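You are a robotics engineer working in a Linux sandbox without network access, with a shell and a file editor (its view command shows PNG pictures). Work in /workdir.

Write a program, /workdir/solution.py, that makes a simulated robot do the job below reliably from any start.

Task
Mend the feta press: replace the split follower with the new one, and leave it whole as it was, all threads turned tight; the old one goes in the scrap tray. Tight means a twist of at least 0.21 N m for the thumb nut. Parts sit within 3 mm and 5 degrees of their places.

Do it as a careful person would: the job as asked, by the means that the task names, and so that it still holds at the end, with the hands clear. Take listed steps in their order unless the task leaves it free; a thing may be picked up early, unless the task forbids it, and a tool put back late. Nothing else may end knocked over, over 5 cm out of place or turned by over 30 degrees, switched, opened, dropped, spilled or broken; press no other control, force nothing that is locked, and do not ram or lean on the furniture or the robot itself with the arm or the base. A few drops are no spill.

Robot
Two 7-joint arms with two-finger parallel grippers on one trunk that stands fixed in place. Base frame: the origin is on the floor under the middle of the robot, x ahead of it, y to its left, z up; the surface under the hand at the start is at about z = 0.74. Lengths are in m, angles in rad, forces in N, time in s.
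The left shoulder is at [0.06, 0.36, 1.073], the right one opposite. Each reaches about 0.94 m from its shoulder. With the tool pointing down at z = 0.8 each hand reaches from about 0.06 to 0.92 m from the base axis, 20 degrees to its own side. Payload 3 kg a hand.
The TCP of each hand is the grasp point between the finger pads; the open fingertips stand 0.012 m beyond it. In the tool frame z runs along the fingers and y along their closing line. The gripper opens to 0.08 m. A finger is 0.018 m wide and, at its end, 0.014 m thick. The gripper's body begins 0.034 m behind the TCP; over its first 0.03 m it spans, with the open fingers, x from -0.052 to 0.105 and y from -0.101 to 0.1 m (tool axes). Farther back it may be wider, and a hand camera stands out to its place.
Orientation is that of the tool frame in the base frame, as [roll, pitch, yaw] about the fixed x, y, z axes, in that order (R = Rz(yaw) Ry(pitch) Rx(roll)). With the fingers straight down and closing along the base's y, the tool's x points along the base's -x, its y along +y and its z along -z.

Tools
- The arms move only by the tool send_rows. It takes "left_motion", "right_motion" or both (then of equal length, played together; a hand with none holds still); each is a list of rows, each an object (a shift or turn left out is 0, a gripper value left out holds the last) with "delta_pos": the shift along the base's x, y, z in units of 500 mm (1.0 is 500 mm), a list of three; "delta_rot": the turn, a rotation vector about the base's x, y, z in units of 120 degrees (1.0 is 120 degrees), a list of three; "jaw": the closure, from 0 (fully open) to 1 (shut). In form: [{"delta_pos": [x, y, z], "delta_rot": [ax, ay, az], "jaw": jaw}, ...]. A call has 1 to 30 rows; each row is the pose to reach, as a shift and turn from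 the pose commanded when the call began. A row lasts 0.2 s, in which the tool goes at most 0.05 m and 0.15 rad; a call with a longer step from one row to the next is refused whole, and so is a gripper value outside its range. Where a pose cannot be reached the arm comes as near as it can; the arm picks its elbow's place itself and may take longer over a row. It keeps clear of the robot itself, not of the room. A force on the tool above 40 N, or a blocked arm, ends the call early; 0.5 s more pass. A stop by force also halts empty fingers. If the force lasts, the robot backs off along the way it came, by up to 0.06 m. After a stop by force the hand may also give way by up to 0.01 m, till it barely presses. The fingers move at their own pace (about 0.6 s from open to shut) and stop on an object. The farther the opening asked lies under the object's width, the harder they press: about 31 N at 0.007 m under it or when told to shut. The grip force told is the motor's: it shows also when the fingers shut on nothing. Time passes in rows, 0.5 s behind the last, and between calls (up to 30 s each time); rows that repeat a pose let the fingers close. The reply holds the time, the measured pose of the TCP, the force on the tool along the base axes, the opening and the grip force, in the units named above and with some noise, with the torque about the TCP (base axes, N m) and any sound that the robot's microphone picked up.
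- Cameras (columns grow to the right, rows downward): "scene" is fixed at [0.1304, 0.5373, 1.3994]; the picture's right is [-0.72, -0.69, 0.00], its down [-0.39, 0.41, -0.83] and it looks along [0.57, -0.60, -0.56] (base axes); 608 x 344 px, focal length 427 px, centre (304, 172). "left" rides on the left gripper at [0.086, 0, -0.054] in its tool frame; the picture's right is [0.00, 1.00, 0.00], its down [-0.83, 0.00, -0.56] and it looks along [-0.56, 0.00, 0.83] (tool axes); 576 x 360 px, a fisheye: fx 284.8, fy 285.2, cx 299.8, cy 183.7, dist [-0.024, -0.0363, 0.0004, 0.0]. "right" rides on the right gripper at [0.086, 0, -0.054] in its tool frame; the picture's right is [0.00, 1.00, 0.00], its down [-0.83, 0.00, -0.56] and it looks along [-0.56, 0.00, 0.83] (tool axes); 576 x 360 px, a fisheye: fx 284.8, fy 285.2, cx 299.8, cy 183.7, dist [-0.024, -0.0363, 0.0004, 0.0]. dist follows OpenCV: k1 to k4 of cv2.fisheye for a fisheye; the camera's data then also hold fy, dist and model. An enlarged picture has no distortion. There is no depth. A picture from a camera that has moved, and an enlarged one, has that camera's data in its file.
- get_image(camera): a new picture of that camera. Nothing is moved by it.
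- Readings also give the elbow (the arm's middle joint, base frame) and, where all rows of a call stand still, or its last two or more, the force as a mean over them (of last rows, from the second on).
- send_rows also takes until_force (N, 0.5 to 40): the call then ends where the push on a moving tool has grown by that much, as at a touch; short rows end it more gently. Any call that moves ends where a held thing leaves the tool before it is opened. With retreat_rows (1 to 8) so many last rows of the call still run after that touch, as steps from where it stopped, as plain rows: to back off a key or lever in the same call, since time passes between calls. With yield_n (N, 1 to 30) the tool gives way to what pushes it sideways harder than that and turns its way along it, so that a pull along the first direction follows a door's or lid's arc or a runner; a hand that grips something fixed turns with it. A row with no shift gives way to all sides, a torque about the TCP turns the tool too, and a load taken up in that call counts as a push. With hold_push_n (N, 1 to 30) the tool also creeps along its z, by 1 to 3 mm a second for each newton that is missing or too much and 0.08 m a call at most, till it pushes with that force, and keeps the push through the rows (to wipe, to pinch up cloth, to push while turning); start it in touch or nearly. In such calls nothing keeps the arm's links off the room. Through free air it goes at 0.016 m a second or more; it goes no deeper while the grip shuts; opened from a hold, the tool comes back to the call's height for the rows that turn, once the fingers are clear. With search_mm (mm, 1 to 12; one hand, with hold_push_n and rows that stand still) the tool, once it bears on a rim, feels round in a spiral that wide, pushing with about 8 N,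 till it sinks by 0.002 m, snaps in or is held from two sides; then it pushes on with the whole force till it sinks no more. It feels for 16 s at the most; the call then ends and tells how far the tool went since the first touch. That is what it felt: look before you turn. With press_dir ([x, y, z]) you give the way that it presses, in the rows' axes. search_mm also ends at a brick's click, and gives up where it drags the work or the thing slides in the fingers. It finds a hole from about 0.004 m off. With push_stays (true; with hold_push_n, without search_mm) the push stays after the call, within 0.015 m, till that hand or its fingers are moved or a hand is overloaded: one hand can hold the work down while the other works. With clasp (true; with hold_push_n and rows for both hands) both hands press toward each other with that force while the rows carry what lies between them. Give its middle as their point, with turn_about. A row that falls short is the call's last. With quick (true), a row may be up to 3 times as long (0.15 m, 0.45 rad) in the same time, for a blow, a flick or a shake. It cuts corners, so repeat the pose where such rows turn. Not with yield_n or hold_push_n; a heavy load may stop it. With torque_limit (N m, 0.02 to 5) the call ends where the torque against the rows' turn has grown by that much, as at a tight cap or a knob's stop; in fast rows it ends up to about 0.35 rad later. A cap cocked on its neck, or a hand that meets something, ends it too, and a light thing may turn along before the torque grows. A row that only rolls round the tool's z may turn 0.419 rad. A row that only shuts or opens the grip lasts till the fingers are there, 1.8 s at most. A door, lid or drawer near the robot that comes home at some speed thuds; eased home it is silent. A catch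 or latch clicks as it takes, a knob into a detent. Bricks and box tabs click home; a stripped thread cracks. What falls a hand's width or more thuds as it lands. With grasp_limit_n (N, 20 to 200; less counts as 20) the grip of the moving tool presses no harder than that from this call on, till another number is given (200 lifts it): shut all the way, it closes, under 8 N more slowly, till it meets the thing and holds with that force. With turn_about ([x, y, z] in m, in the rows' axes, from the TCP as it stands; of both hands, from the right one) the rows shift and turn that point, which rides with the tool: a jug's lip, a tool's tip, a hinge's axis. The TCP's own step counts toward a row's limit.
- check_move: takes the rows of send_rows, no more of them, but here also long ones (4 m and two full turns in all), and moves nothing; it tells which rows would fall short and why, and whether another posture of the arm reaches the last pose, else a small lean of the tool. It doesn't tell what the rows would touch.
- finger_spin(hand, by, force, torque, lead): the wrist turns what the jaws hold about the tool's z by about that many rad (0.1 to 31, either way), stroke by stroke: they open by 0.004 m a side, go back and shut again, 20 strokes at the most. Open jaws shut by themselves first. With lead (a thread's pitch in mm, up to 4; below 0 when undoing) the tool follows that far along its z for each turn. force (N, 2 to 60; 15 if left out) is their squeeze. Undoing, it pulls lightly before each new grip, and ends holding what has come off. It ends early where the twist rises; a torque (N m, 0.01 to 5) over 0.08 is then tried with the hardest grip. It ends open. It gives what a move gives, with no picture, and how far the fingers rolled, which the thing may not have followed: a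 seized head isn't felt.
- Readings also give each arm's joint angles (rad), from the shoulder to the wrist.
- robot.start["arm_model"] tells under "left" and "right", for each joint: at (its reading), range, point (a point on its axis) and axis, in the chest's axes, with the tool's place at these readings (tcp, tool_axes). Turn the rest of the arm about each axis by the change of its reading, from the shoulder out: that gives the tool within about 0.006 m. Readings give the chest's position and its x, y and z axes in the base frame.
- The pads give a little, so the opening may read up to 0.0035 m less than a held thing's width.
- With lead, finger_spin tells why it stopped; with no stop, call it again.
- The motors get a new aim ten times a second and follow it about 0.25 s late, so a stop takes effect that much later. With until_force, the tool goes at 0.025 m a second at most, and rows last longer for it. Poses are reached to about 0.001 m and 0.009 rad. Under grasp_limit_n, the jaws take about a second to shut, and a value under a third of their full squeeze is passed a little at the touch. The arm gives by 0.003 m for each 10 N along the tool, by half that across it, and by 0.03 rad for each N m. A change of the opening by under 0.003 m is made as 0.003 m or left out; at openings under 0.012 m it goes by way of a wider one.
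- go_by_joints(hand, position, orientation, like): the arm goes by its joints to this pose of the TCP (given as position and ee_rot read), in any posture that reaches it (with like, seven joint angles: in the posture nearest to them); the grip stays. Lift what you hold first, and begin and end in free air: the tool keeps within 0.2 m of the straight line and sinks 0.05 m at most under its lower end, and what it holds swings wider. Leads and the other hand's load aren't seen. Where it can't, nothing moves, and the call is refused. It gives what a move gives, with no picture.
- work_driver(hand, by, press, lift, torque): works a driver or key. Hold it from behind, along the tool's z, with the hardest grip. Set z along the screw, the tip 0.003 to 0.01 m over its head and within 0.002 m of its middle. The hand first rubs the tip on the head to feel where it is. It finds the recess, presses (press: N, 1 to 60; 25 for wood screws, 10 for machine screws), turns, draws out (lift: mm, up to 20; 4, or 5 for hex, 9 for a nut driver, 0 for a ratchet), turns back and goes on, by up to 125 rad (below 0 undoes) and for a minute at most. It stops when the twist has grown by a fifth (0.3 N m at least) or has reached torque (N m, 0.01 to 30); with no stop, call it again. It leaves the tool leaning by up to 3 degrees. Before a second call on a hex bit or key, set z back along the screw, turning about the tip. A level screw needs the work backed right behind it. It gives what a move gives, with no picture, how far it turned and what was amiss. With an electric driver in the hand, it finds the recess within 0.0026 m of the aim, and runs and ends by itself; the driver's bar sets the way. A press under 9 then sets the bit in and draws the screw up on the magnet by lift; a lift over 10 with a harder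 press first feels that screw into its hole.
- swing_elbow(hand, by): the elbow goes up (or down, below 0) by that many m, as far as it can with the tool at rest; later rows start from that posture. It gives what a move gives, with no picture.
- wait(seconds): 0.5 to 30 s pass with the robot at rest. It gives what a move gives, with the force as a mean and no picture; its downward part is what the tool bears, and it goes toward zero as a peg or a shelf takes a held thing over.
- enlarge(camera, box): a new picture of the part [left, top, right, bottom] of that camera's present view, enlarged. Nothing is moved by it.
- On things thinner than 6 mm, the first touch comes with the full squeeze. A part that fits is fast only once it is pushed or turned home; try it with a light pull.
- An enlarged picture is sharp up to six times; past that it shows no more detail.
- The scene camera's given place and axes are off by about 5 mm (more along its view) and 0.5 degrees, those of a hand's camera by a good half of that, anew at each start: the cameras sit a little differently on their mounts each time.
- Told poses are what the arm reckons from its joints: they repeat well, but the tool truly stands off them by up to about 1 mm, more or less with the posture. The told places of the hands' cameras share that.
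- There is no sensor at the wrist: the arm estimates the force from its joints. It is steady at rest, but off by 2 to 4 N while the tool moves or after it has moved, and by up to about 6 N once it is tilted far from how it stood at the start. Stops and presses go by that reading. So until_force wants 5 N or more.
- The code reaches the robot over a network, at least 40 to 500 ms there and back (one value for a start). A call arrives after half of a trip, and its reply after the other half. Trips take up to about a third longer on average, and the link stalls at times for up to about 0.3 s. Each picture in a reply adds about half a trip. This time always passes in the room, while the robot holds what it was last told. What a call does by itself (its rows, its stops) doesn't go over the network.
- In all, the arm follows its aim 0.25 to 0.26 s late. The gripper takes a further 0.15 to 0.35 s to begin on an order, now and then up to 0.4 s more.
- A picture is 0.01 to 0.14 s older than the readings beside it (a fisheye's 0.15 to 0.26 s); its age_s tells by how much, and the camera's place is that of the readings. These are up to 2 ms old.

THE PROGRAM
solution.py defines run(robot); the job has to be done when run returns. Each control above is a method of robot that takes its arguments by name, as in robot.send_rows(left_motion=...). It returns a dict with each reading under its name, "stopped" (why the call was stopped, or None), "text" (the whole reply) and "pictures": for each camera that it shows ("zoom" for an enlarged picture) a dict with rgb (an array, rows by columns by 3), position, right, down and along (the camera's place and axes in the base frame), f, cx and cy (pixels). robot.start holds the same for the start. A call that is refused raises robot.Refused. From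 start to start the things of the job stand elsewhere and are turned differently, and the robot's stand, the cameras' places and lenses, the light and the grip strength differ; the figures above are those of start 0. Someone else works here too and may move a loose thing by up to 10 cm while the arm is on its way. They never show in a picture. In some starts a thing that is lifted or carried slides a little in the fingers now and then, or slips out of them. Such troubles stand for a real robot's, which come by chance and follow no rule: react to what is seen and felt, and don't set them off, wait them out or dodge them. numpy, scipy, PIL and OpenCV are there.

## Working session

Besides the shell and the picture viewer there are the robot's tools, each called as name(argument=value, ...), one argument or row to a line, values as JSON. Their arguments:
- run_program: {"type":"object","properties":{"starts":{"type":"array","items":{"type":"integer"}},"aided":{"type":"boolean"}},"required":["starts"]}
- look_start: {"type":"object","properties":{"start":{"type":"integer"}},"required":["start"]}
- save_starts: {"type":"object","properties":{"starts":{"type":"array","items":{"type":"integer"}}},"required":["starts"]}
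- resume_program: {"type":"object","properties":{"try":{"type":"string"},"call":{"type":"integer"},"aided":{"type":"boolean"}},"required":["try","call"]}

Start 0 reads:
time: 0.0
left_position: [0.639, 0.208, 1.1113]
left_ee_rot: [3.14, 0.0, 3.141]
left_force: [0.0, 0.0, 0.0]
left_wrist_torque: [0.0, 0.0, 0.0]
left_grip_width: 0.0801
left_grip_force: 0.0
left_joint angles: [0.175, 0.129, 0.087, 1.801, -0.014, 1.211, 0.265]
left_elbow: [0.1791, 0.332, 1.3759]
right_position: [0.4952, -0.2095, 1.0721]
right_ee_rot: [3.142, 0.0, 3.142]
right_force: [0.0, 0.0, 0.0]
right_wrist_torque: [0.0, 0.0, 0.0]
right_grip_width: 0.0801
right_grip_force: 0.0
right_joint angles: [0.194, -0.262, 0.133, 2.353, 0.04, 1.049, 0.302]
right_elbow: [0.0551, -0.3501, 1.3992]
chest position: [0.0002, -0.0001, 1.0731]
chest axes: [[1.0, 0.0, 0.0], [0.0, 1.0, 0.0], [0.0, 0.0, 1.0]]
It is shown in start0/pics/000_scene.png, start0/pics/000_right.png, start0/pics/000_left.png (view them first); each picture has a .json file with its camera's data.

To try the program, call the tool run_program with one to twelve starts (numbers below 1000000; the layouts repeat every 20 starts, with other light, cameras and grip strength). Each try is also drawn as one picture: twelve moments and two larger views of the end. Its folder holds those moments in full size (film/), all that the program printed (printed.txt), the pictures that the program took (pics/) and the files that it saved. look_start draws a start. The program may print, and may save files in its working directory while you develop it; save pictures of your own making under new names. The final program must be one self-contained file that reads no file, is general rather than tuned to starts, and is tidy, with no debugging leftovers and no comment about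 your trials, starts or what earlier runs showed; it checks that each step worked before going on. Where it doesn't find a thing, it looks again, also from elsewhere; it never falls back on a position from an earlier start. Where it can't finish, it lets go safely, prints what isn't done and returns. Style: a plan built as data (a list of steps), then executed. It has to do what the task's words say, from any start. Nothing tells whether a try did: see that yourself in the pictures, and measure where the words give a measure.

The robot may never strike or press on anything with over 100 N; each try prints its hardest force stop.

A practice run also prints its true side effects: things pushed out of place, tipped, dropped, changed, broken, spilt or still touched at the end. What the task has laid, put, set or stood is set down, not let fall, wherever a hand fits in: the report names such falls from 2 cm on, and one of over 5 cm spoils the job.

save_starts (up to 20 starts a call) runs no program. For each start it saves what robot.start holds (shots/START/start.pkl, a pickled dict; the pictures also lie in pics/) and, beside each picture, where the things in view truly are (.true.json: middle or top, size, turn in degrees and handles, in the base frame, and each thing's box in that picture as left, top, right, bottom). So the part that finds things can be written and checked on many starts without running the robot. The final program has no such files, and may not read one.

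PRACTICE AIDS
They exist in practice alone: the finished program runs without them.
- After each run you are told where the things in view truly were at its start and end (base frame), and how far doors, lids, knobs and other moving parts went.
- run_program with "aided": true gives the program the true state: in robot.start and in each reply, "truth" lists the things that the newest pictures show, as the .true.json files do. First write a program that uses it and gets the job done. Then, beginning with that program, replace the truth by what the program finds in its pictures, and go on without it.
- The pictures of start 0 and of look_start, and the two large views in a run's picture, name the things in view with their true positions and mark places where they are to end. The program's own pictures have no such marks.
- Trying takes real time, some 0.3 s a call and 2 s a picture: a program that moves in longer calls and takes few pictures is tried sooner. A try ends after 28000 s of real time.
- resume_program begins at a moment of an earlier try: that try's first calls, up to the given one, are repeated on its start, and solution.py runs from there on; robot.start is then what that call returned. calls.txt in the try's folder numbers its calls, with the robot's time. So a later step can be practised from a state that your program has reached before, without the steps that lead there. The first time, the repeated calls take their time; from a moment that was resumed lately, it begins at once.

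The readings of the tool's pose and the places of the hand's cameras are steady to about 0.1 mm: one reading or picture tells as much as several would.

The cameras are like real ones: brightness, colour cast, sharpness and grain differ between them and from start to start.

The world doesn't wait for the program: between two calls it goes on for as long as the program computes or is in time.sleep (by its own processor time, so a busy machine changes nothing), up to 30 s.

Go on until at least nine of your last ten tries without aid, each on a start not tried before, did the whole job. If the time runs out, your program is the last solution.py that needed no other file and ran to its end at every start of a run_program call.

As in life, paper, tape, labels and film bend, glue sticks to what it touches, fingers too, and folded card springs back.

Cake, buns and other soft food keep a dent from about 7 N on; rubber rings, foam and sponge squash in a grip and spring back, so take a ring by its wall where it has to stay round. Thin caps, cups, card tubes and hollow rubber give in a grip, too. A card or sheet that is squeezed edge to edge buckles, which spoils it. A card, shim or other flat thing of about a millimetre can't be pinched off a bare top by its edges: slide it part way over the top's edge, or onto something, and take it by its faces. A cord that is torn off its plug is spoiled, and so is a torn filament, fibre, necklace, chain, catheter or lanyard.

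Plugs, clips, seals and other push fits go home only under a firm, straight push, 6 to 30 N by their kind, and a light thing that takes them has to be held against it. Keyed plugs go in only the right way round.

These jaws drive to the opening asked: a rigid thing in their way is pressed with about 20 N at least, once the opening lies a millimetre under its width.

```bash
cd /workdir; ls -laR . | head -50; cat start0/pics/*.json; nproc; free -g; python3 -c "import cv2, scipy, numpy, sys; print(cv2.__version__, scipy.__version__, numpy.__version__, sys.version)"
```

```text
.:
total 16
drwxr-xr-x  4 agent agent 4096 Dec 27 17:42 .
drwxr-xr-x 22 root  root  4096 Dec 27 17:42 ..
drwxr-xr-x  2 agent agent 4096 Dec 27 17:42 pics
drwxr-xr-x  3 agent agent 4096 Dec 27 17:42 start0

./pics:
total 8
drwxr-xr-x 2 agent agent 4096 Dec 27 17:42 .
drwxr-xr-x 4 agent agent 4096 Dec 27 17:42 ..

./start0:
total 12
drwxr-xr-x 3 agent agent 4096 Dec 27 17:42 .
drwxr-xr-x 4 agent agent 4096 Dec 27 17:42 ..
drwxr-xr-x 2 agent agent 4096 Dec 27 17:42 pics

./start0/pics:
total 960
drwxr-xr-x 2 agent agent   4096 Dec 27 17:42 .
drwxr-xr-x 3 agent agent   4096 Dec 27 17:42 ..
-rw-r--r-- 1 agent agent    265 Jan  1  1970 000_left.json
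-rw-r--r-- 1 agent agent 308369 Jan  1  1970 000_left.png
-rw-r--r-- 1 agent agent    269 Jan  1  1970 000_right.json
-rw-r--r-- 1 agent agent 271738 Jan  1  1970 000_right.png
-rw-r--r-- 1 agent agent    199 Jan  1  1970 000_scene.json
-rw-r--r-- 1 agent agent 375929 Jan  1  1970 000_scene.png
{"position": [0.5533, 0.2072, 1.1648], "right": [0.001, 1.0, 0.0011], "down": [0.826, -0.0014, 0.5637], "along": [0.5637, 0.0004, -0.826], "f": 284.8, "cx": 299.8, "cy": 183.7, "fy": 285.2, "dist": [-0.024, -0.0363, 0.0004, 0.0], "model": "fisheye", "age_s": 0.222}{"position": [0.41, -0.2098, 1.1267], "right": [0.0008, 1.0, -0.0004], "down": [0.8269, -0.0004, 0.5622], "along": [0.5622, -0.0007, -0.8269], "f": 284.8, "cx": 299.8, "cy": 183.7, "fy": 285.2, "dist": [-0.024, -0.0363, 0.0004, 0.0], "model": "fisheye", "age_s": 0.214}{"position": [0.1304, 0.5373, 1.3994], "right": [-0.7217, -0.6922, 0.0], "down": [-0.3909, 0.4076, -0.8253], "along": [0.5712, -0.5956, -0.5648], "f": 426.6, "cx": 304.0, "cy": 172.0, "age_s": 0.084}2
               total        used        free      shared  buff/cache   available
Mem:               3           0           3           0           0           3
Swap:              0           0           0
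4.12.0 1.16.1 2.3.5 3.13.15 (main, Aug  5 2026, 12:25:43) [GCC 15.3.0]
```

View /workdir/start0/pics/000_scene.png

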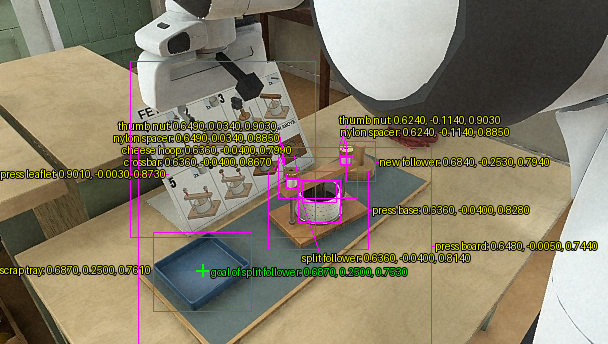

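View /workdir/start0/pics/000_right.png

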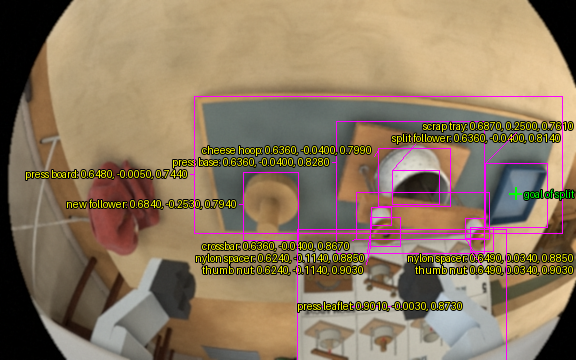

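View /workdir/start0/pics/000_left.png

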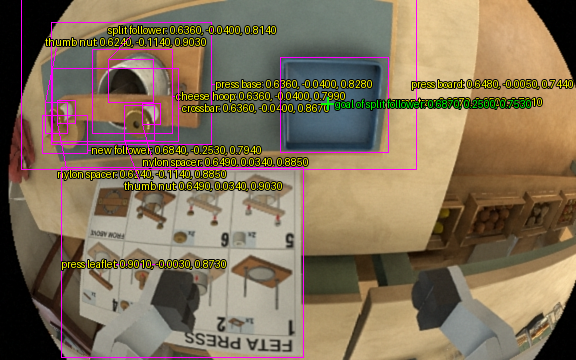

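save_starts(
  starts=[0,1,2,3,4,5,6,7,8,9,10,11,12,13,14,15,16,17,18,19],
)

```text
shots/0: start.pkl, pics/000_scene.true.json, pics/000_right.true.json, pics/000_left.true.json
shots/1: start.pkl, pics/000_scene.true.json, pics/000_right.true.json, pics/000_left.true.json
shots/2: start.pkl, pics/000_scene.true.json, pics/000_right.true.json, pics/000_left.true.json
shots/3: start.pkl, pics/000_scene.true.json, pics/000_right.true.json, pics/000_left.true.json
shots/4: start.pkl, pics/000_scene.true.json, pics/000_right.true.json, pics/000_left.true.json
shots/5: start.pkl, pics/000_scene.true.json, pics/000_right.true.json, pics/000_left.true.json
shots/6: start.pkl, pics/000_scene.true.json, pics/000_right.true.json, pics/000_left.true.json
shots/7: start.pkl, pics/000_scene.true.json, pics/000_right.true.json, pics/000_left.true.json
shots/8: start.pkl, pics/000_scene.true.json, pics/000_right.true.json, pics/000_left.true.json
shots/9: start.pkl, pics/000_scene.true.json, pics/000_right.true.json, pics/000_left.true.json
shots/10: start.pkl, pics/000_scene.true.json, pics/000_right.true.json, pics/000_left.true.json
shots/11: start.pkl, pics/000_scene.true.json, pics/000_right.true.json, pics/000_left.true.json
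shots/12: start.pkl, pics/000_scene.true.json, pics/000_right.true.json, pics/000_left.true.json
shots/13: start.pkl, pics/000_scene.true.json, pics/000_right.true.json, pics/000_left.true.json
shots/14: start.pkl, pics/000_scene.true.json, pics/000_right.true.json, pics/000_left.true.json
shots/15: start.pkl, pics/000_scene.true.json, pics/000_right.true.json, pics/000_left.true.json
shots/16: start.pkl, pics/000_scene.true.json, pics/000_right.true.json, pics/000_left.true.json
shots/17: start.pkl, pics/000_scene.true.json, pics/000_right.true.json, pics/000_left.true.json
shots/18: start.pkl, pics/000_scene.true.json, pics/000_right.true.json, pics/000_left.true.json
shots/19: start.pkl, pics/000_scene.true.json, pics/000_right.true.json, pics/000_left.true.json
```

```bash
cd /workdir; ls -R shots/0; cat shots/0/pics/000_scene.true.json; echo; python3 -c "
import pickle
s=pickle.load(open('shots/0/start.pkl','rb'))
for k,v in s.items():
    if k!='pictures': print(k, v)
for k,v in s['pictures'].items(): print(k, {a:(b if a!='rgb' else b.shape) for a,b in v.items()})
"
```

```text
shots/0:
pics
start.pkl

shots/0/pics:
000_left.json
000_left.png
000_left.true.json
000_right.json
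000_right.png
000_right.true.json
000_scene.json
000_scene.png
000_scene.true.json
{"time_s": 0.0, "things": [{"name": "press base", "centre": [0.636, -0.04, 0.828], "size": [0.2, 0.13, 0.158], "yaw": -100.0, "tilt": 0, "foot_top_z": [0.749, 0.907], "box": [268, 171, 368, 249]}, {"name": "cheese hoop", "centre": [0.636, -0.04, 0.799], "size": [0.096, 0.096, 0.06], "yaw": -100.0, "tilt": 0, "foot_top_z": [0.769, 0.829], "box": [298, 180, 340, 222]}, {"name": "new follower", "centre": [0.684, -0.253, 0.794], "size": [0.087, 0.087, 0.09], "yaw": 167.0, "tilt": 0, "foot_top_z": [0.749, 0.839], "box": [346, 141, 375, 181]}, {"name": "crossbar", "centre": [0.636, -0.04, 0.867], "size": [0.196, 0.032, 0.016], "yaw": -100.0, "tilt": 0, "foot_top_z": [0.859, 0.875], "box": [278, 157, 357, 198]}, {"name": "nylon spacer", "centre": [0.649, 0.034, 0.885], "size": [0.022, 0.022, 0.02], "yaw": -100.0, "tilt": 0, "foot_top_z": [0.875, 0.895], "box": [286, 178, 297, 188]}, {"name": "nylon spacer", "centre": [0.624, -0.114, 0.885], "size": [0.022, 0.022, 0.02], "yaw": -100.0, "tilt": 0, "foot_top_z": [0.875, 0.895], "box": [340, 155, 351, 164]}, {"name": "thumb nut", "centre": [0.649, 0.034, 0.903], "size": [0.032, 0.032, 0.016], "yaw": -100.0, "tilt": 0, "foot_top_z": [0.895, 0.911], "box": [283, 167, 299, 179]}, {"name": "thumb nut", "centre": [0.624, -0.114, 0.903], "size": [0.032, 0.032, 0.016], "yaw": -100.0, "tilt": 0, "foot_top_z": [0.895, 0.911], "box": [339, 145, 353, 156]}, {"name": "split follower", "centre": [0.636, -0.04, 0.814], "size": [0.087, 0.087, 0.09], "yaw": -100.0, "tilt": 0, "foot_top_z": [0.769, 0.859], "box": [302, 181, 336, 202]}, {"name": "feta scrap", "top": [0.687, 0.25, 0.753], "size": [0.132, 0.132], "yaw": -90.0}, {"name": "scrap tray", "centre": [0.687, 0.25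, 0.761], "size": [0.14, 0.14, 0.025], "yaw": -90.0, "tilt": 0, "foot_top_z": [0.749, 0.774], "box": [153, 232, 251, 311]}, {"name": "press board", "centre": [0.648, -0.005, 0.744], "size": [0.7, 0.26, 0.009], "yaw": -90.0, "tilt": 0, "foot_top_z": [0.74, 0.749], "box": [138, 147, 431, 344]}, {"name": "press leaflet", "centre": [0.901, -0.003, 0.873], "size": [0.42, 0.193, 0.265], "yaw": -89.0, "tilt": 0, "foot_top_z": [0.74, 1.005], "box": [130, 61, 315, 237]}]}
stopped None
text time: 0.0
left_position: [0.639, 0.208, 1.1113]
left_ee_rot: [3.14, 0.0, 3.141]
left_force: [0.0, 0.0, 0.0]
left_wrist_torque: [0.0, 0.0, 0.0]
left_grip_width: 0.0801
left_grip_force: 0.0
left_joint angles: [0.175, 0.129, 0.087, 1.801, -0.014, 1.211, 0.265]
left_elbow: [0.1791, 0.332, 1.3759]
right_position: [0.4952, -0.2095, 1.0721]
right_ee_rot: [3.142, 0.0, 3.142]
right_force: [0.0, 0.0, 0.0]
right_wrist_torque: [0.0, 0.0, 0.0]
right_grip_width: 0.0801
right_grip_force: 0.0
right_joint angles: [0.194, -0.262, 0.133, 2.353, 0.04, 1.049, 0.302]
right_elbow: [0.0551, -0.3501, 1.3992]
chest position: [0.0002, -0.0001, 1.0731]
chest axes: [[1.0, 0.0, 0.0], [0.0, 1.0, 0.0], [0.0, 0.0, 1.0]]
time 0.0
left_position [0.639, 0.208, 1.1113]
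left_ee_rot [3.14, 0.0, 3.141]
left_force [0.0, 0.0, 0.0]
left_wrist_torque [0.0, 0.0, 0.0]
left_grip_width 0.0801
left_grip_force 0.0
left_joint angles [0.175, 0.129, 0.087, 1.801, -0.014, 1.211, 0.265]
left_elbow [0.1791, 0.332, 1.3759]
right_position [0.4952, -0.2095, 1.0721]
right_ee_rot [3.142, 0.0, 3.142]
right_force [0.0, 0.0, 0.0]
right_wrist_torque [0.0, 0.0, 0.0]
right_grip_width 0.0801
right_grip_force 0.0
right_joint angles [0.194, -0.262, 0.133, 2.353, 0.04, 1.049, 0.302]
right_elbow [0.0551, -0.3501, 1.3992]
chest position [0.0002, -0.0001, 1.0731]
chest axes [[1.0, 0.0, 0.0], [0.0, 1.0, 0.0], [0.0, 0.0, 1.0]]
arm_model {'left': {'at': [0.17401, 0.12846, 0.08796, 1.8017, -0.01379, 1.21196, 0.26616], 'range': [[-2.86234, 2.86234], [-1.72788, 1.72788], [-2.86234, 2.86234], [0.10472, 3.03687], [-2.86234, 2.86234], [-0.57596, 3.12414], [-3.64774, 2.07694]], 'point': [[0.06, 0.36, 0.0], [0.06, 0.36, 0.0], [0.0999, 0.353, 0.3134], [0.1789, 0.3317, 0.3029], [0.554, 0.2308, 0.2453], [0.554, 0.2308, 0.2453], [0.639, 0.2078, 0.1383]], 'axis': [[0.0, 0.0, -1.0], [0.1731, 0.9849, 0.0], [-0.1261, 0.0222, -0.9918], [0.2583, 0.966, -0.0113], [-0.9035, 0.2457, 0.3512], [0.263, 0.9648, 0.0017], [-0.0005, -0.0016, 1.0]], 'slides': [False, False, False, False, False, False, False], 'tcp': [0.639, 0.208, 0.0383], 'tool_axes': [[-1.0, 0.0, -0.0005], [0.0, 1.0, 0.0016], [0.0005, 0.0016, -1.0]]}, 'right': {'at': [0.19321, -0.26162, 0.13247, 2.35305, 0.03962, 1.04912, 0.30142], 'range': [[-2.86234, 2.86234], [-1.72788, 1.72788], [-2.86234, 2.86234], [0.10472, 3.03687], [-2.86234, 2.86234], [-0.57596, 3.12414], [-3.64774, 2.07694]], 'point': [[0.06, -0.36, 0.0], [0.06, -0.36, 0.0], [-0.0202, -0.3757, 0.3052], [0.0552, -0.3498, 0.3264], [0.4113, -0.2357, 0.2062], [0.4113, -0.2357, 0.2062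], [0.4952, -0.2096, 0.0992]], 'axis': [[0.0, 0.0, 1.0], [-0.192, 0.9814, 0.0], [-0.2539, -0.0497, 0.966], [-0.3155, 0.9483, -0.0341], [0.8275, 0.2573, -0.499], [-0.2969, 0.9549, 0.0001], [-0.0007, -0.0001, -1.0]], 'slides': [False, False, False, False, False, False, False], 'tcp': [0.4952, -0.2096, -0.0008], 'tool_axes': [[-1.0, 0.0, 0.0007], [-0.0001, 1.0, -0.0001], [-0.0007, -0.0001, -1.0]]}}
scene {'position': array([0.1304, 0.5373, 1.3994]), 'right': array([-0.7217, -0.6922,  0.    ]), 'down': array([-0.3909,  0.4076, -0.8253]), 'along': array([ 0.5712, -0.5956, -0.5648]), 'f': 426.6, 'cx': 304.0, 'cy': 172.0, 'age_s': 0.084, 'rgb': (344, 608, 3)}
right {'position': array([ 0.41  , -0.2098,  1.1267]), 'right': array([ 8.e-04,  1.e+00, -4.e-04]), 'down': array([ 8.269e-01, -4.000e-04,  5.622e-01]), 'along': array([ 5.622e-01, -7.000e-04, -8.269e-01]), 'f': 284.8, 'cx': 299.8, 'cy': 183.7, 'fy': 285.2, 'dist': array([-0.024 , -0.0363,  0.0004,  0.    ]), 'model': 'fisheye', 'age_s': 0.214, 'rgb': (360, 576, 3)}
left {'position': array([0.5533, 0.2072, 1.1648]), 'right': array([0.001 , 1.    , 0.0011]), 'down': array([ 0.826 , -0.0014,  0.5637]), 'along': array([ 5.637e-01,  4.000e-04, -8.260e-01]), 'f': 284.8, 'cx': 299.8, 'cy': 183.7, 'fy': 285.2, 'dist': array([-0.024 , -0.0363,  0.0004,  0.    ]), 'model': 'fisheye', 'age_s': 0.222, 'rgb': (360, 576, 3)}
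```

```bash
cd /workdir; cat > tab.py <<'E'
import json,pickle
for s in range(20):
    seen={}
    for c in ['scene','left','right']:
        t=json.load(open(f'shots/{s}/pics/000_{c}.true.json'))
        for th in t['things']:
            key=(th['name'],tuple(th.get('centre',th.get('top'))))
            seen[key]=th
    st=pickle.load(open(f'shots/{s}/start.pkl','rb'))
    print('---',s,st['left_position'],st['right_position'],st['chest position'],st['pictures']['scene']['position'])
    for k,th in seen.items():
        if th['name'] in('nylon spacer','feta scrap'): continue
        print('  ',th['name'],k[1],th['size'],th['yaw'],th.get('foot_top_z'))
E
python3 tab.py
```

```text
--- 0 [0.639, 0.208, 1.1113] [0.4952, -0.2095, 1.0721] [0.0002, -0.0001, 1.0731] [0.1304 0.5373 1.3994]
   press base (0.636, -0.04, 0.828) [0.2, 0.13, 0.158] -100.0 [0.749, 0.907]
   cheese hoop (0.636, -0.04, 0.799) [0.096, 0.096, 0.06] -100.0 [0.769, 0.829]
   new follower (0.684, -0.253, 0.794) [0.087, 0.087, 0.09] 167.0 [0.749, 0.839]
   crossbar (0.636, -0.04, 0.867) [0.196, 0.032, 0.016] -100.0 [0.859, 0.875]
   thumb nut (0.649, 0.034, 0.903) [0.032, 0.032, 0.016] -100.0 [0.895, 0.911]
   thumb nut (0.624, -0.114, 0.903) [0.032, 0.032, 0.016] -100.0 [0.895, 0.911]
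   split follower (0.636, -0.04, 0.814) [0.087, 0.087, 0.09] -100.0 [0.769, 0.859]
   scrap tray (0.687, 0.25, 0.761) [0.14, 0.14, 0.025] -90.0 [0.749, 0.774]
   press board (0.648, -0.005, 0.744) [0.7, 0.26, 0.009] -90.0 [0.74, 0.749]
   press leaflet (0.901, -0.003, 0.873) [0.42, 0.193, 0.265] -89.0 [0.74, 1.005]
--- 1 [0.5274, 0.408, 1.1463] [0.4086, -0.0393, 1.0819] [0.0, 0.0001, 1.073] [ 0.3645 -0.4254  1.5693]
   press base (0.55, 0.136, 0.828) [0.2, 0.13, 0.158] -89.0 [0.749, 0.907]
   cheese hoop (0.55, 0.136, 0.799) [0.096, 0.096, 0.06] -89.0 [0.769, 0.829]
   new follower (0.574, -0.155, 0.794) [0.087, 0.087, 0.09] -120.0 [0.749, 0.839]
   crossbar (0.55, 0.136, 0.867) [0.196, 0.032, 0.016] -89.0 [0.859, 0.875]
   thumb nut (0.549, 0.211, 0.903) [0.032, 0.032, 0.016] -89.0 [0.895, 0.911]
   thumb nut (0.551, 0.061, 0.903) [0.032, 0.032, 0.016] -89.0 [0.895, 0.911]
   split follower (0.55, 0.136, 0.814) [0.087, 0.087, 0.09] -89.0 [0.769, 0.859]
   press board (0.59, 0.069, 0.744) [0.7, 0.26, 0.009] -90.0 [0.74, 0.749]
   scrap tray (0.632, 0.324, 0.761) [0.14, 0.14, 0.025] -90.0 [0.749, 0.774]
--- 2 [0.5077, 0.2171, 1.1611] [0.6102, -0.1474, 1.0869] [-0.0, 0.0, 1.0729] [0.1988 0.5417 1.3913]
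   press base (0.689, 0.029, 0.828) [0.2, 0.13, 0.158] -95.0 [0.749, 0.907]
   cheese hoop (0.689, 0.029, 0.799) [0.096, 0.096, 0.06] -95.0 [0.769, 0.829]
   new follower (0.678, -0.21, 0.794) [0.087, 0.087, 0.09] 14.0 [0.749, 0.839]
   crossbar (0.689, 0.029, 0.867) [0.196, 0.032, 0.016] -95.0 [0.859, 0.875]
   thumb nut (0.695, 0.104, 0.903) [0.032, 0.032, 0.016] -95.0 [0.895, 0.911]
   thumb nut (0.683, -0.046, 0.903) [0.032, 0.032, 0.016] -95.0 [0.895, 0.911]
   split follower (0.689, 0.029, 0.814) [0.087, 0.087, 0.09] -95.0 [0.769, 0.859]
   press board (0.677, -0.021, 0.744) [0.7, 0.26, 0.009] -88.0 [0.74, 0.749]
--- 3 [0.5779, 0.3386, 1.1446] [0.5603, -0.2103, 1.0894] [-0.0001, 0.0001, 1.0731] [0.2473 0.6953 1.3674]
   press base (0.651, 0.048, 0.828) [0.2, 0.13, 0.158] -100.0 [0.749, 0.907]
   cheese hoop (0.651, 0.048, 0.799) [0.096, 0.096, 0.06] -100.0 [0.769, 0.829]
   new follower (0.633, -0.145, 0.794) [0.087, 0.087, 0.09] 31.0 [0.749, 0.839]
   crossbar (0.651, 0.048, 0.867) [0.196, 0.032, 0.016] -100.0 [0.859, 0.875]
   thumb nut (0.664, 0.122, 0.903) [0.032, 0.032, 0.016] -100.0 [0.895, 0.911]
   thumb nut (0.638, -0.026, 0.903) [0.032, 0.032, 0.016] -100.0 [0.895, 0.911]
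   split follower (0.651, 0.048, 0.814) [0.087, 0.087, 0.09] -100.0 [0.769, 0.859]
   scrap tray (0.649, 0.3, 0.761) [0.14, 0.14, 0.025] -86.0 [0.749, 0.774]
   press board (0.624, 0.043, 0.744) [0.7, 0.26, 0.009] -86.0 [0.74, 0.749]Traceback (most recent call last):
  File "/workdir/tab.py", line 13, in <module>
    print('  ',th['name'],k[1],th['size'],th['yaw'],th.get('foot_top_z'))
                               ~~^^^^^^^^
KeyError: 'size'
```

```bash
cd /workdir; mkdir -p v; cat > mont.py <<'E'
import pickle,numpy as np,cv2
for cam in ['scene','left','right']:
  for h in range(2):
    ims=[]
    for s in range(h*10,h*10+10):
        st=pickle.load(open(f'shots/{s}/start.pkl','rb'))
        im=st['pictures'][cam]['rgb'][:,:,::-1].copy()
        cv2.putText(im,str(s),(5,25),0,0.9,(0,255,255),2)
        ims.append(im)
    ims+= [ims[0]*0]*2
    cv2.imwrite(f'v/{cam}{h}.png',np.vstack([np.hstack(ims[i*3:i*3+3]) for i in range(4)]))
E
python3 mont.py
```

```text
(no output)
```

View /workdir/v/scene0.png

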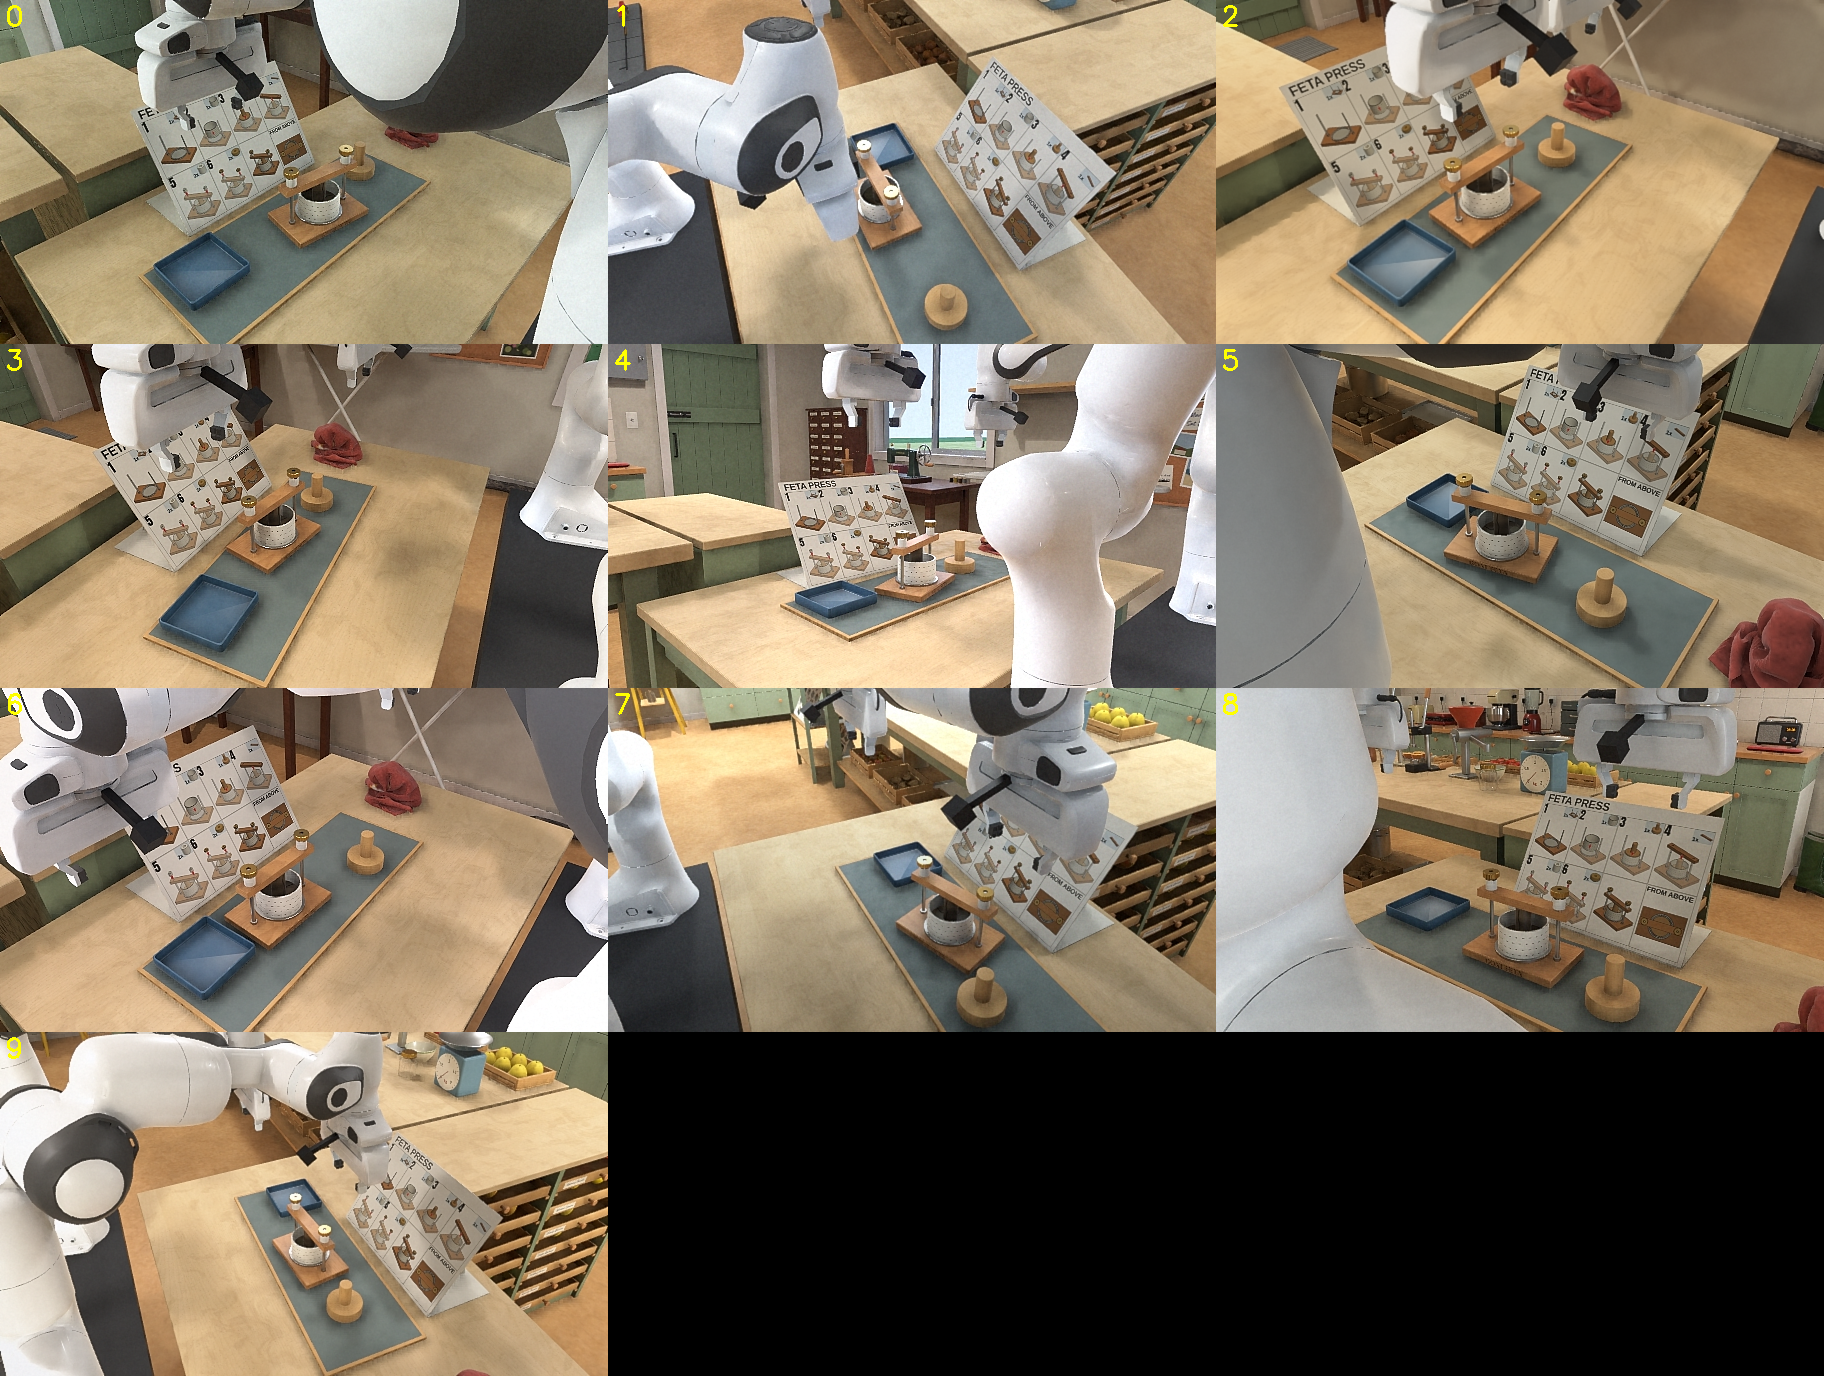

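```bash
cd /workdir; cat > tab.py <<'E'
import json,pickle
for s in range(20):
    seen={}
    for c in ['scene','left','right']:
        t=json.load(open(f'shots/{s}/pics/000_{c}.true.json'))
        for th in t['things']:
            key=(th['name'],tuple(th.get('centre',th.get('top',[]))))
            seen[key]=th
    st=pickle.load(open(f'shots/{s}/start.pkl','rb'))
    out=f"{s:2d} L{st['left_position']} R{st['right_position']}\n    "
    for k,th in seen.items():
        if th['name'] in('nylon spacer','feta scrap','cheese hoop','crossbar','thumb nut','split follower'): continue
        out+=f"{th['name']} {k[1]} {th.get('yaw')}; "
        if 'size' not in th: out+=str(th)
    print(out)
E
python3 tab.py
```

```text
 0 L[0.639, 0.208, 1.1113] R[0.4952, -0.2095, 1.0721]
    press base (0.636, -0.04, 0.828) -100.0; new follower (0.684, -0.253, 0.794) 167.0; scrap tray (0.687, 0.25, 0.761) -90.0; press board (0.648, -0.005, 0.744) -90.0; press leaflet (0.901, -0.003, 0.873) -89.0; 
 1 L[0.5274, 0.408, 1.1463] R[0.4086, -0.0393, 1.0819]
    press base (0.55, 0.136, 0.828) -89.0; new follower (0.574, -0.155, 0.794) -120.0; press board (0.59, 0.069, 0.744) -90.0; scrap tray (0.632, 0.324, 0.761) -90.0; 
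 2 L[0.5077, 0.2171, 1.1611] R[0.6102, -0.1474, 1.0869]
    press base (0.689, 0.029, 0.828) -95.0; new follower (0.678, -0.21, 0.794) 14.0; press board (0.677, -0.021, 0.744) -88.0; 
 3 L[0.5779, 0.3386, 1.1446] R[0.5603, -0.2103, 1.0894]
    press base (0.651, 0.048, 0.828) -100.0; new follower (0.633, -0.145, 0.794) 31.0; scrap tray (0.649, 0.3, 0.761) -86.0; press board (0.624, 0.043, 0.744) -86.0; red t-shirt (0.718, -0.466, 0.772) None; {'name': 'red t-shirt', 'centre': [0.718, -0.466, 0.772], 'corners': [[0.617, -0.415, 0.744], [0.765, -0.583, 0.748], [0.817, -0.51, 0.742], [0.647, -0.366, 0.744]], 'top_z': 0.851, 'own_corners': [[0.639, -0.47, 0.741], [0.711, -0.462, 0.741], [0.767, -0.564, 0.741], [0.663, -0.389, 0.741]], 'lies_open': 0.2, 'neck': [0.802, -0.488, 0.745], 'box': [117, 115, 207, 229]}
 4 L[0.4637, 0.2912, 1.1654] R[0.584, -0.234, 1.1141]
    press base (0.623, 0.015, 0.828) -74.0; new follower (0.642, -0.184, 0.794) -40.0; press board (0.638, -0.027, 0.744) -90.0; 
 5 L[0.5775, 0.1828, 1.1759] R[0.6081, -0.2445, 1.093]
    press base (0.58, -0.038, 0.828) -73.0; new follower (0.572, -0.277, 0.794) 63.0; press board (0.595, -0.086, 0.744) -89.0; press leaflet (0.85, -0.056, 0.873) -91.0; scrap tray (0.628, 0.169, 0.761) -89.0; 
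 6 L[0.5742, 0.3966, 1.1138] R[0.5016, -0.1702, 1.1677]
    press base (0.607, 0.071, 0.828) -92.0; new follower (0.546, -0.175, 0.794) -69.0; scrap tray (0.631, 0.261, 0.761) -89.0; 
 7 L[0.5143, 0.185, 1.1191] R[0.5535, -0.26, 1.1158]
    press base (0.604, -0.05, 0.828) -70.0; new follower (0.56, -0.232, 0.794) 1.0; scrap tray (0.636, 0.218, 0.761) -89.0; press board (0.599, -0.038, 0.744) -89.0; red t-shirt (0.668, -0.516, 0.772) None; {'name': 'red t-shirt', 'centre': [0.668, -0.516, 0.772], 'corners': [[0.567, -0.465, 0.744], [0.715, -0.633, 0.748], [0.767, -0.56, 0.742], [0.597, -0.416, 0.744]], 'top_z': 0.851, 'own_corners': [[0.589, -0.52, 0.741], [0.661, -0.512, 0.741], [0.717, -0.614, 0.741], [0.613, -0.439, 0.741]], 'lies_open': 0.2, 'neck': [0.752, -0.538, 0.745], 'box': [112, 82, 207, 197]}
 8 L[0.5133, 0.2509, 1.0999] R[0.5467, -0.2906, 1.111]
    press base (0.604, -0.053, 0.828) -86.0; new follower (0.577, -0.258, 0.794) -172.0; scrap tray (0.617, 0.236, 0.761) -87.0; 
 9 L[0.5572, 0.2049, 1.086] R[0.6246, -0.2011, 1.1385]
    press base (0.62, -0.021, 0.828) -85.0; new follower (0.625, -0.217, 0.794) 161.0; scrap tray (0.683, 0.239, 0.761) -91.0; press board (0.638, -0.015, 0.744) -91.0; press leaflet (0.894, -0.107, 0.873) -90.0; 
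10 L[0.6055, 0.2244, 1.0959] R[0.5917, -0.3156, 1.0771]
    press base (0.604, -0.075, 0.828) -87.0; new follower (0.615, -0.262, 0.794) 102.0; scrap tray (0.628, 0.18, 0.761) -91.0; press leaflet (0.836, -0.116, 0.873) -90.0; red t-shirt (0.668, -0.565, 0.772) None; {'name': 'red t-shirt', 'centre': [0.668, -0.565, 0.772], 'corners': [[0.567, -0.514, 0.744], [0.716, -0.683, 0.748], [0.767, -0.61, 0.742], [0.598, -0.466, 0.744]], 'top_z': 0.851, 'own_corners': [[0.589, -0.57, 0.741], [0.661, -0.561, 0.741], [0.718, -0.664, 0.741], [0.613, -0.489, 0.741]], 'lies_open': 0.2, 'neck': [0.752, -0.588, 0.745], 'box': [98, 65, 202, 194]}press board (0.585, -0.075, 0.744) -91.0; 
11 L[0.6238, 0.1843, 1.125] R[0.5157, -0.2796, 1.0893]
    press base (0.603, -0.047, 0.828) -103.0; new follower (0.567, -0.235, 0.794) -79.0; scrap tray (0.621, 0.198, 0.761) -90.0; press board (0.583, -0.058, 0.744) -90.0; press leaflet (0.838, -0.206, 0.873) -91.0; 
12 L[0.409, 0.3653, 1.1043] R[0.4064, -0.058, 1.0823]
    press base (0.604, 0.161, 0.828) -83.0; new follower (0.659, -0.058, 0.794) -10.0; scrap tray (0.591, 0.347, 0.761) -85.0; press board (0.571, 0.09, 0.744) -85.0; 
13 L[0.4386, 0.301, 1.1511] R[0.5944, -0.1049, 1.0944]
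    press base (0.575, 0.132, 0.828) -89.0; new follower (0.595, -0.114, 0.794) 36.0; press leaflet (0.856, 0.052, 0.873) -88.0; press board (0.594, 0.102, 0.744) -90.0; scrap tray (0.635, 0.356, 0.761) -90.0; 
14 L[0.5055, 0.2362, 1.1495] R[0.5103, -0.1938, 1.1215]
    press base (0.61, 0.01, 0.828) -99.0; new follower (0.545, -0.248, 0.794) 81.0; press board (0.595, -0.048, 0.744) -89.0; scrap tray (0.629, 0.208, 0.761) -89.0; 
15 L[0.4061, 0.0595, 1.0824] R[0.5223, -0.2716, 1.0964]
    press base (0.579, -0.124, 0.828) -104.0; new follower (0.59, -0.341, 0.794) -154.0; press board (0.584, -0.148, 0.744) -88.0; scrap tray (0.615, 0.108, 0.761) -88.0; press leaflet (0.849, -0.125, 0.873) -93.0; 
16 L[0.6022, 0.2782, 1.1164] R[0.4454, -0.2609, 1.0855]
    press base (0.605, -0.05, 0.828) -105.0; new follower (0.582, -0.31, 0.794) -162.0; scrap tray (0.622, 0.195, 0.761) -88.0; press board (0.589, -0.061, 0.744) -88.0; 
17 L[0.5549, 0.3228, 1.0868] R[0.5094, -0.1769, 1.1105]
    press base (0.612, 0.076, 0.828) -104.0; new follower (0.554, -0.118, 0.794) -146.0; scrap tray (0.629, 0.296, 0.761) -89.0; press board (0.594, 0.041, 0.744) -89.0; 
18 L[0.4736, 0.2365, 1.135] R[0.6077, -0.2489, 1.0915]
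    press base (0.63, 0.034, 0.828) -114.0; new follower (0.65, -0.252, 0.794) -14.0; press board (0.638, -0.008, 0.744) -91.0; red t-shirt (0.718, -0.515, 0.772) None; {'name': 'red t-shirt', 'centre': [0.718, -0.515, 0.772], 'corners': [[0.617, -0.464, 0.744], [0.766, -0.633, 0.748], [0.817, -0.56, 0.742], [0.648, -0.416, 0.744]], 'top_z': 0.851, 'own_corners': [[0.639, -0.52, 0.741], [0.711, -0.511, 0.741], [0.768, -0.614, 0.741], [0.663, -0.439, 0.741]], 'lies_open': 0.2, 'neck': [0.802, -0.538, 0.745], 'box': [105, 87, 199, 205]}scrap tray (0.681, 0.246, 0.761) -91.0; press leaflet (0.895, -0.022, 0.873) -91.0; 
19 L[0.5315, 0.2433, 1.1649] R[0.5136, -0.2722, 1.0708]
    press base (0.665, -0.078, 0.828) -99.0; new follower (0.634, -0.24, 0.794) 180.0; press board (0.627, -0.049, 0.744) -93.0; red t-shirt (0.718, -0.515, 0.772) None; {'name': 'red t-shirt', 'centre': [0.718, -0.515, 0.772], 'corners': [[0.617, -0.464, 0.744], [0.766, -0.633, 0.748], [0.817, -0.56, 0.742], [0.648, -0.416, 0.744]], 'top_z': 0.851, 'own_corners': [[0.639, -0.52, 0.741], [0.711, -0.511, 0.741], [0.768, -0.614, 0.741], [0.663, -0.439, 0.741]], 'lies_open': 0.2, 'neck': [0.802, -0.538, 0.745], 'box': [123, 148, 215, 260]}scrap tray (0.682, 0.203, 0.761) -93.0; 
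```

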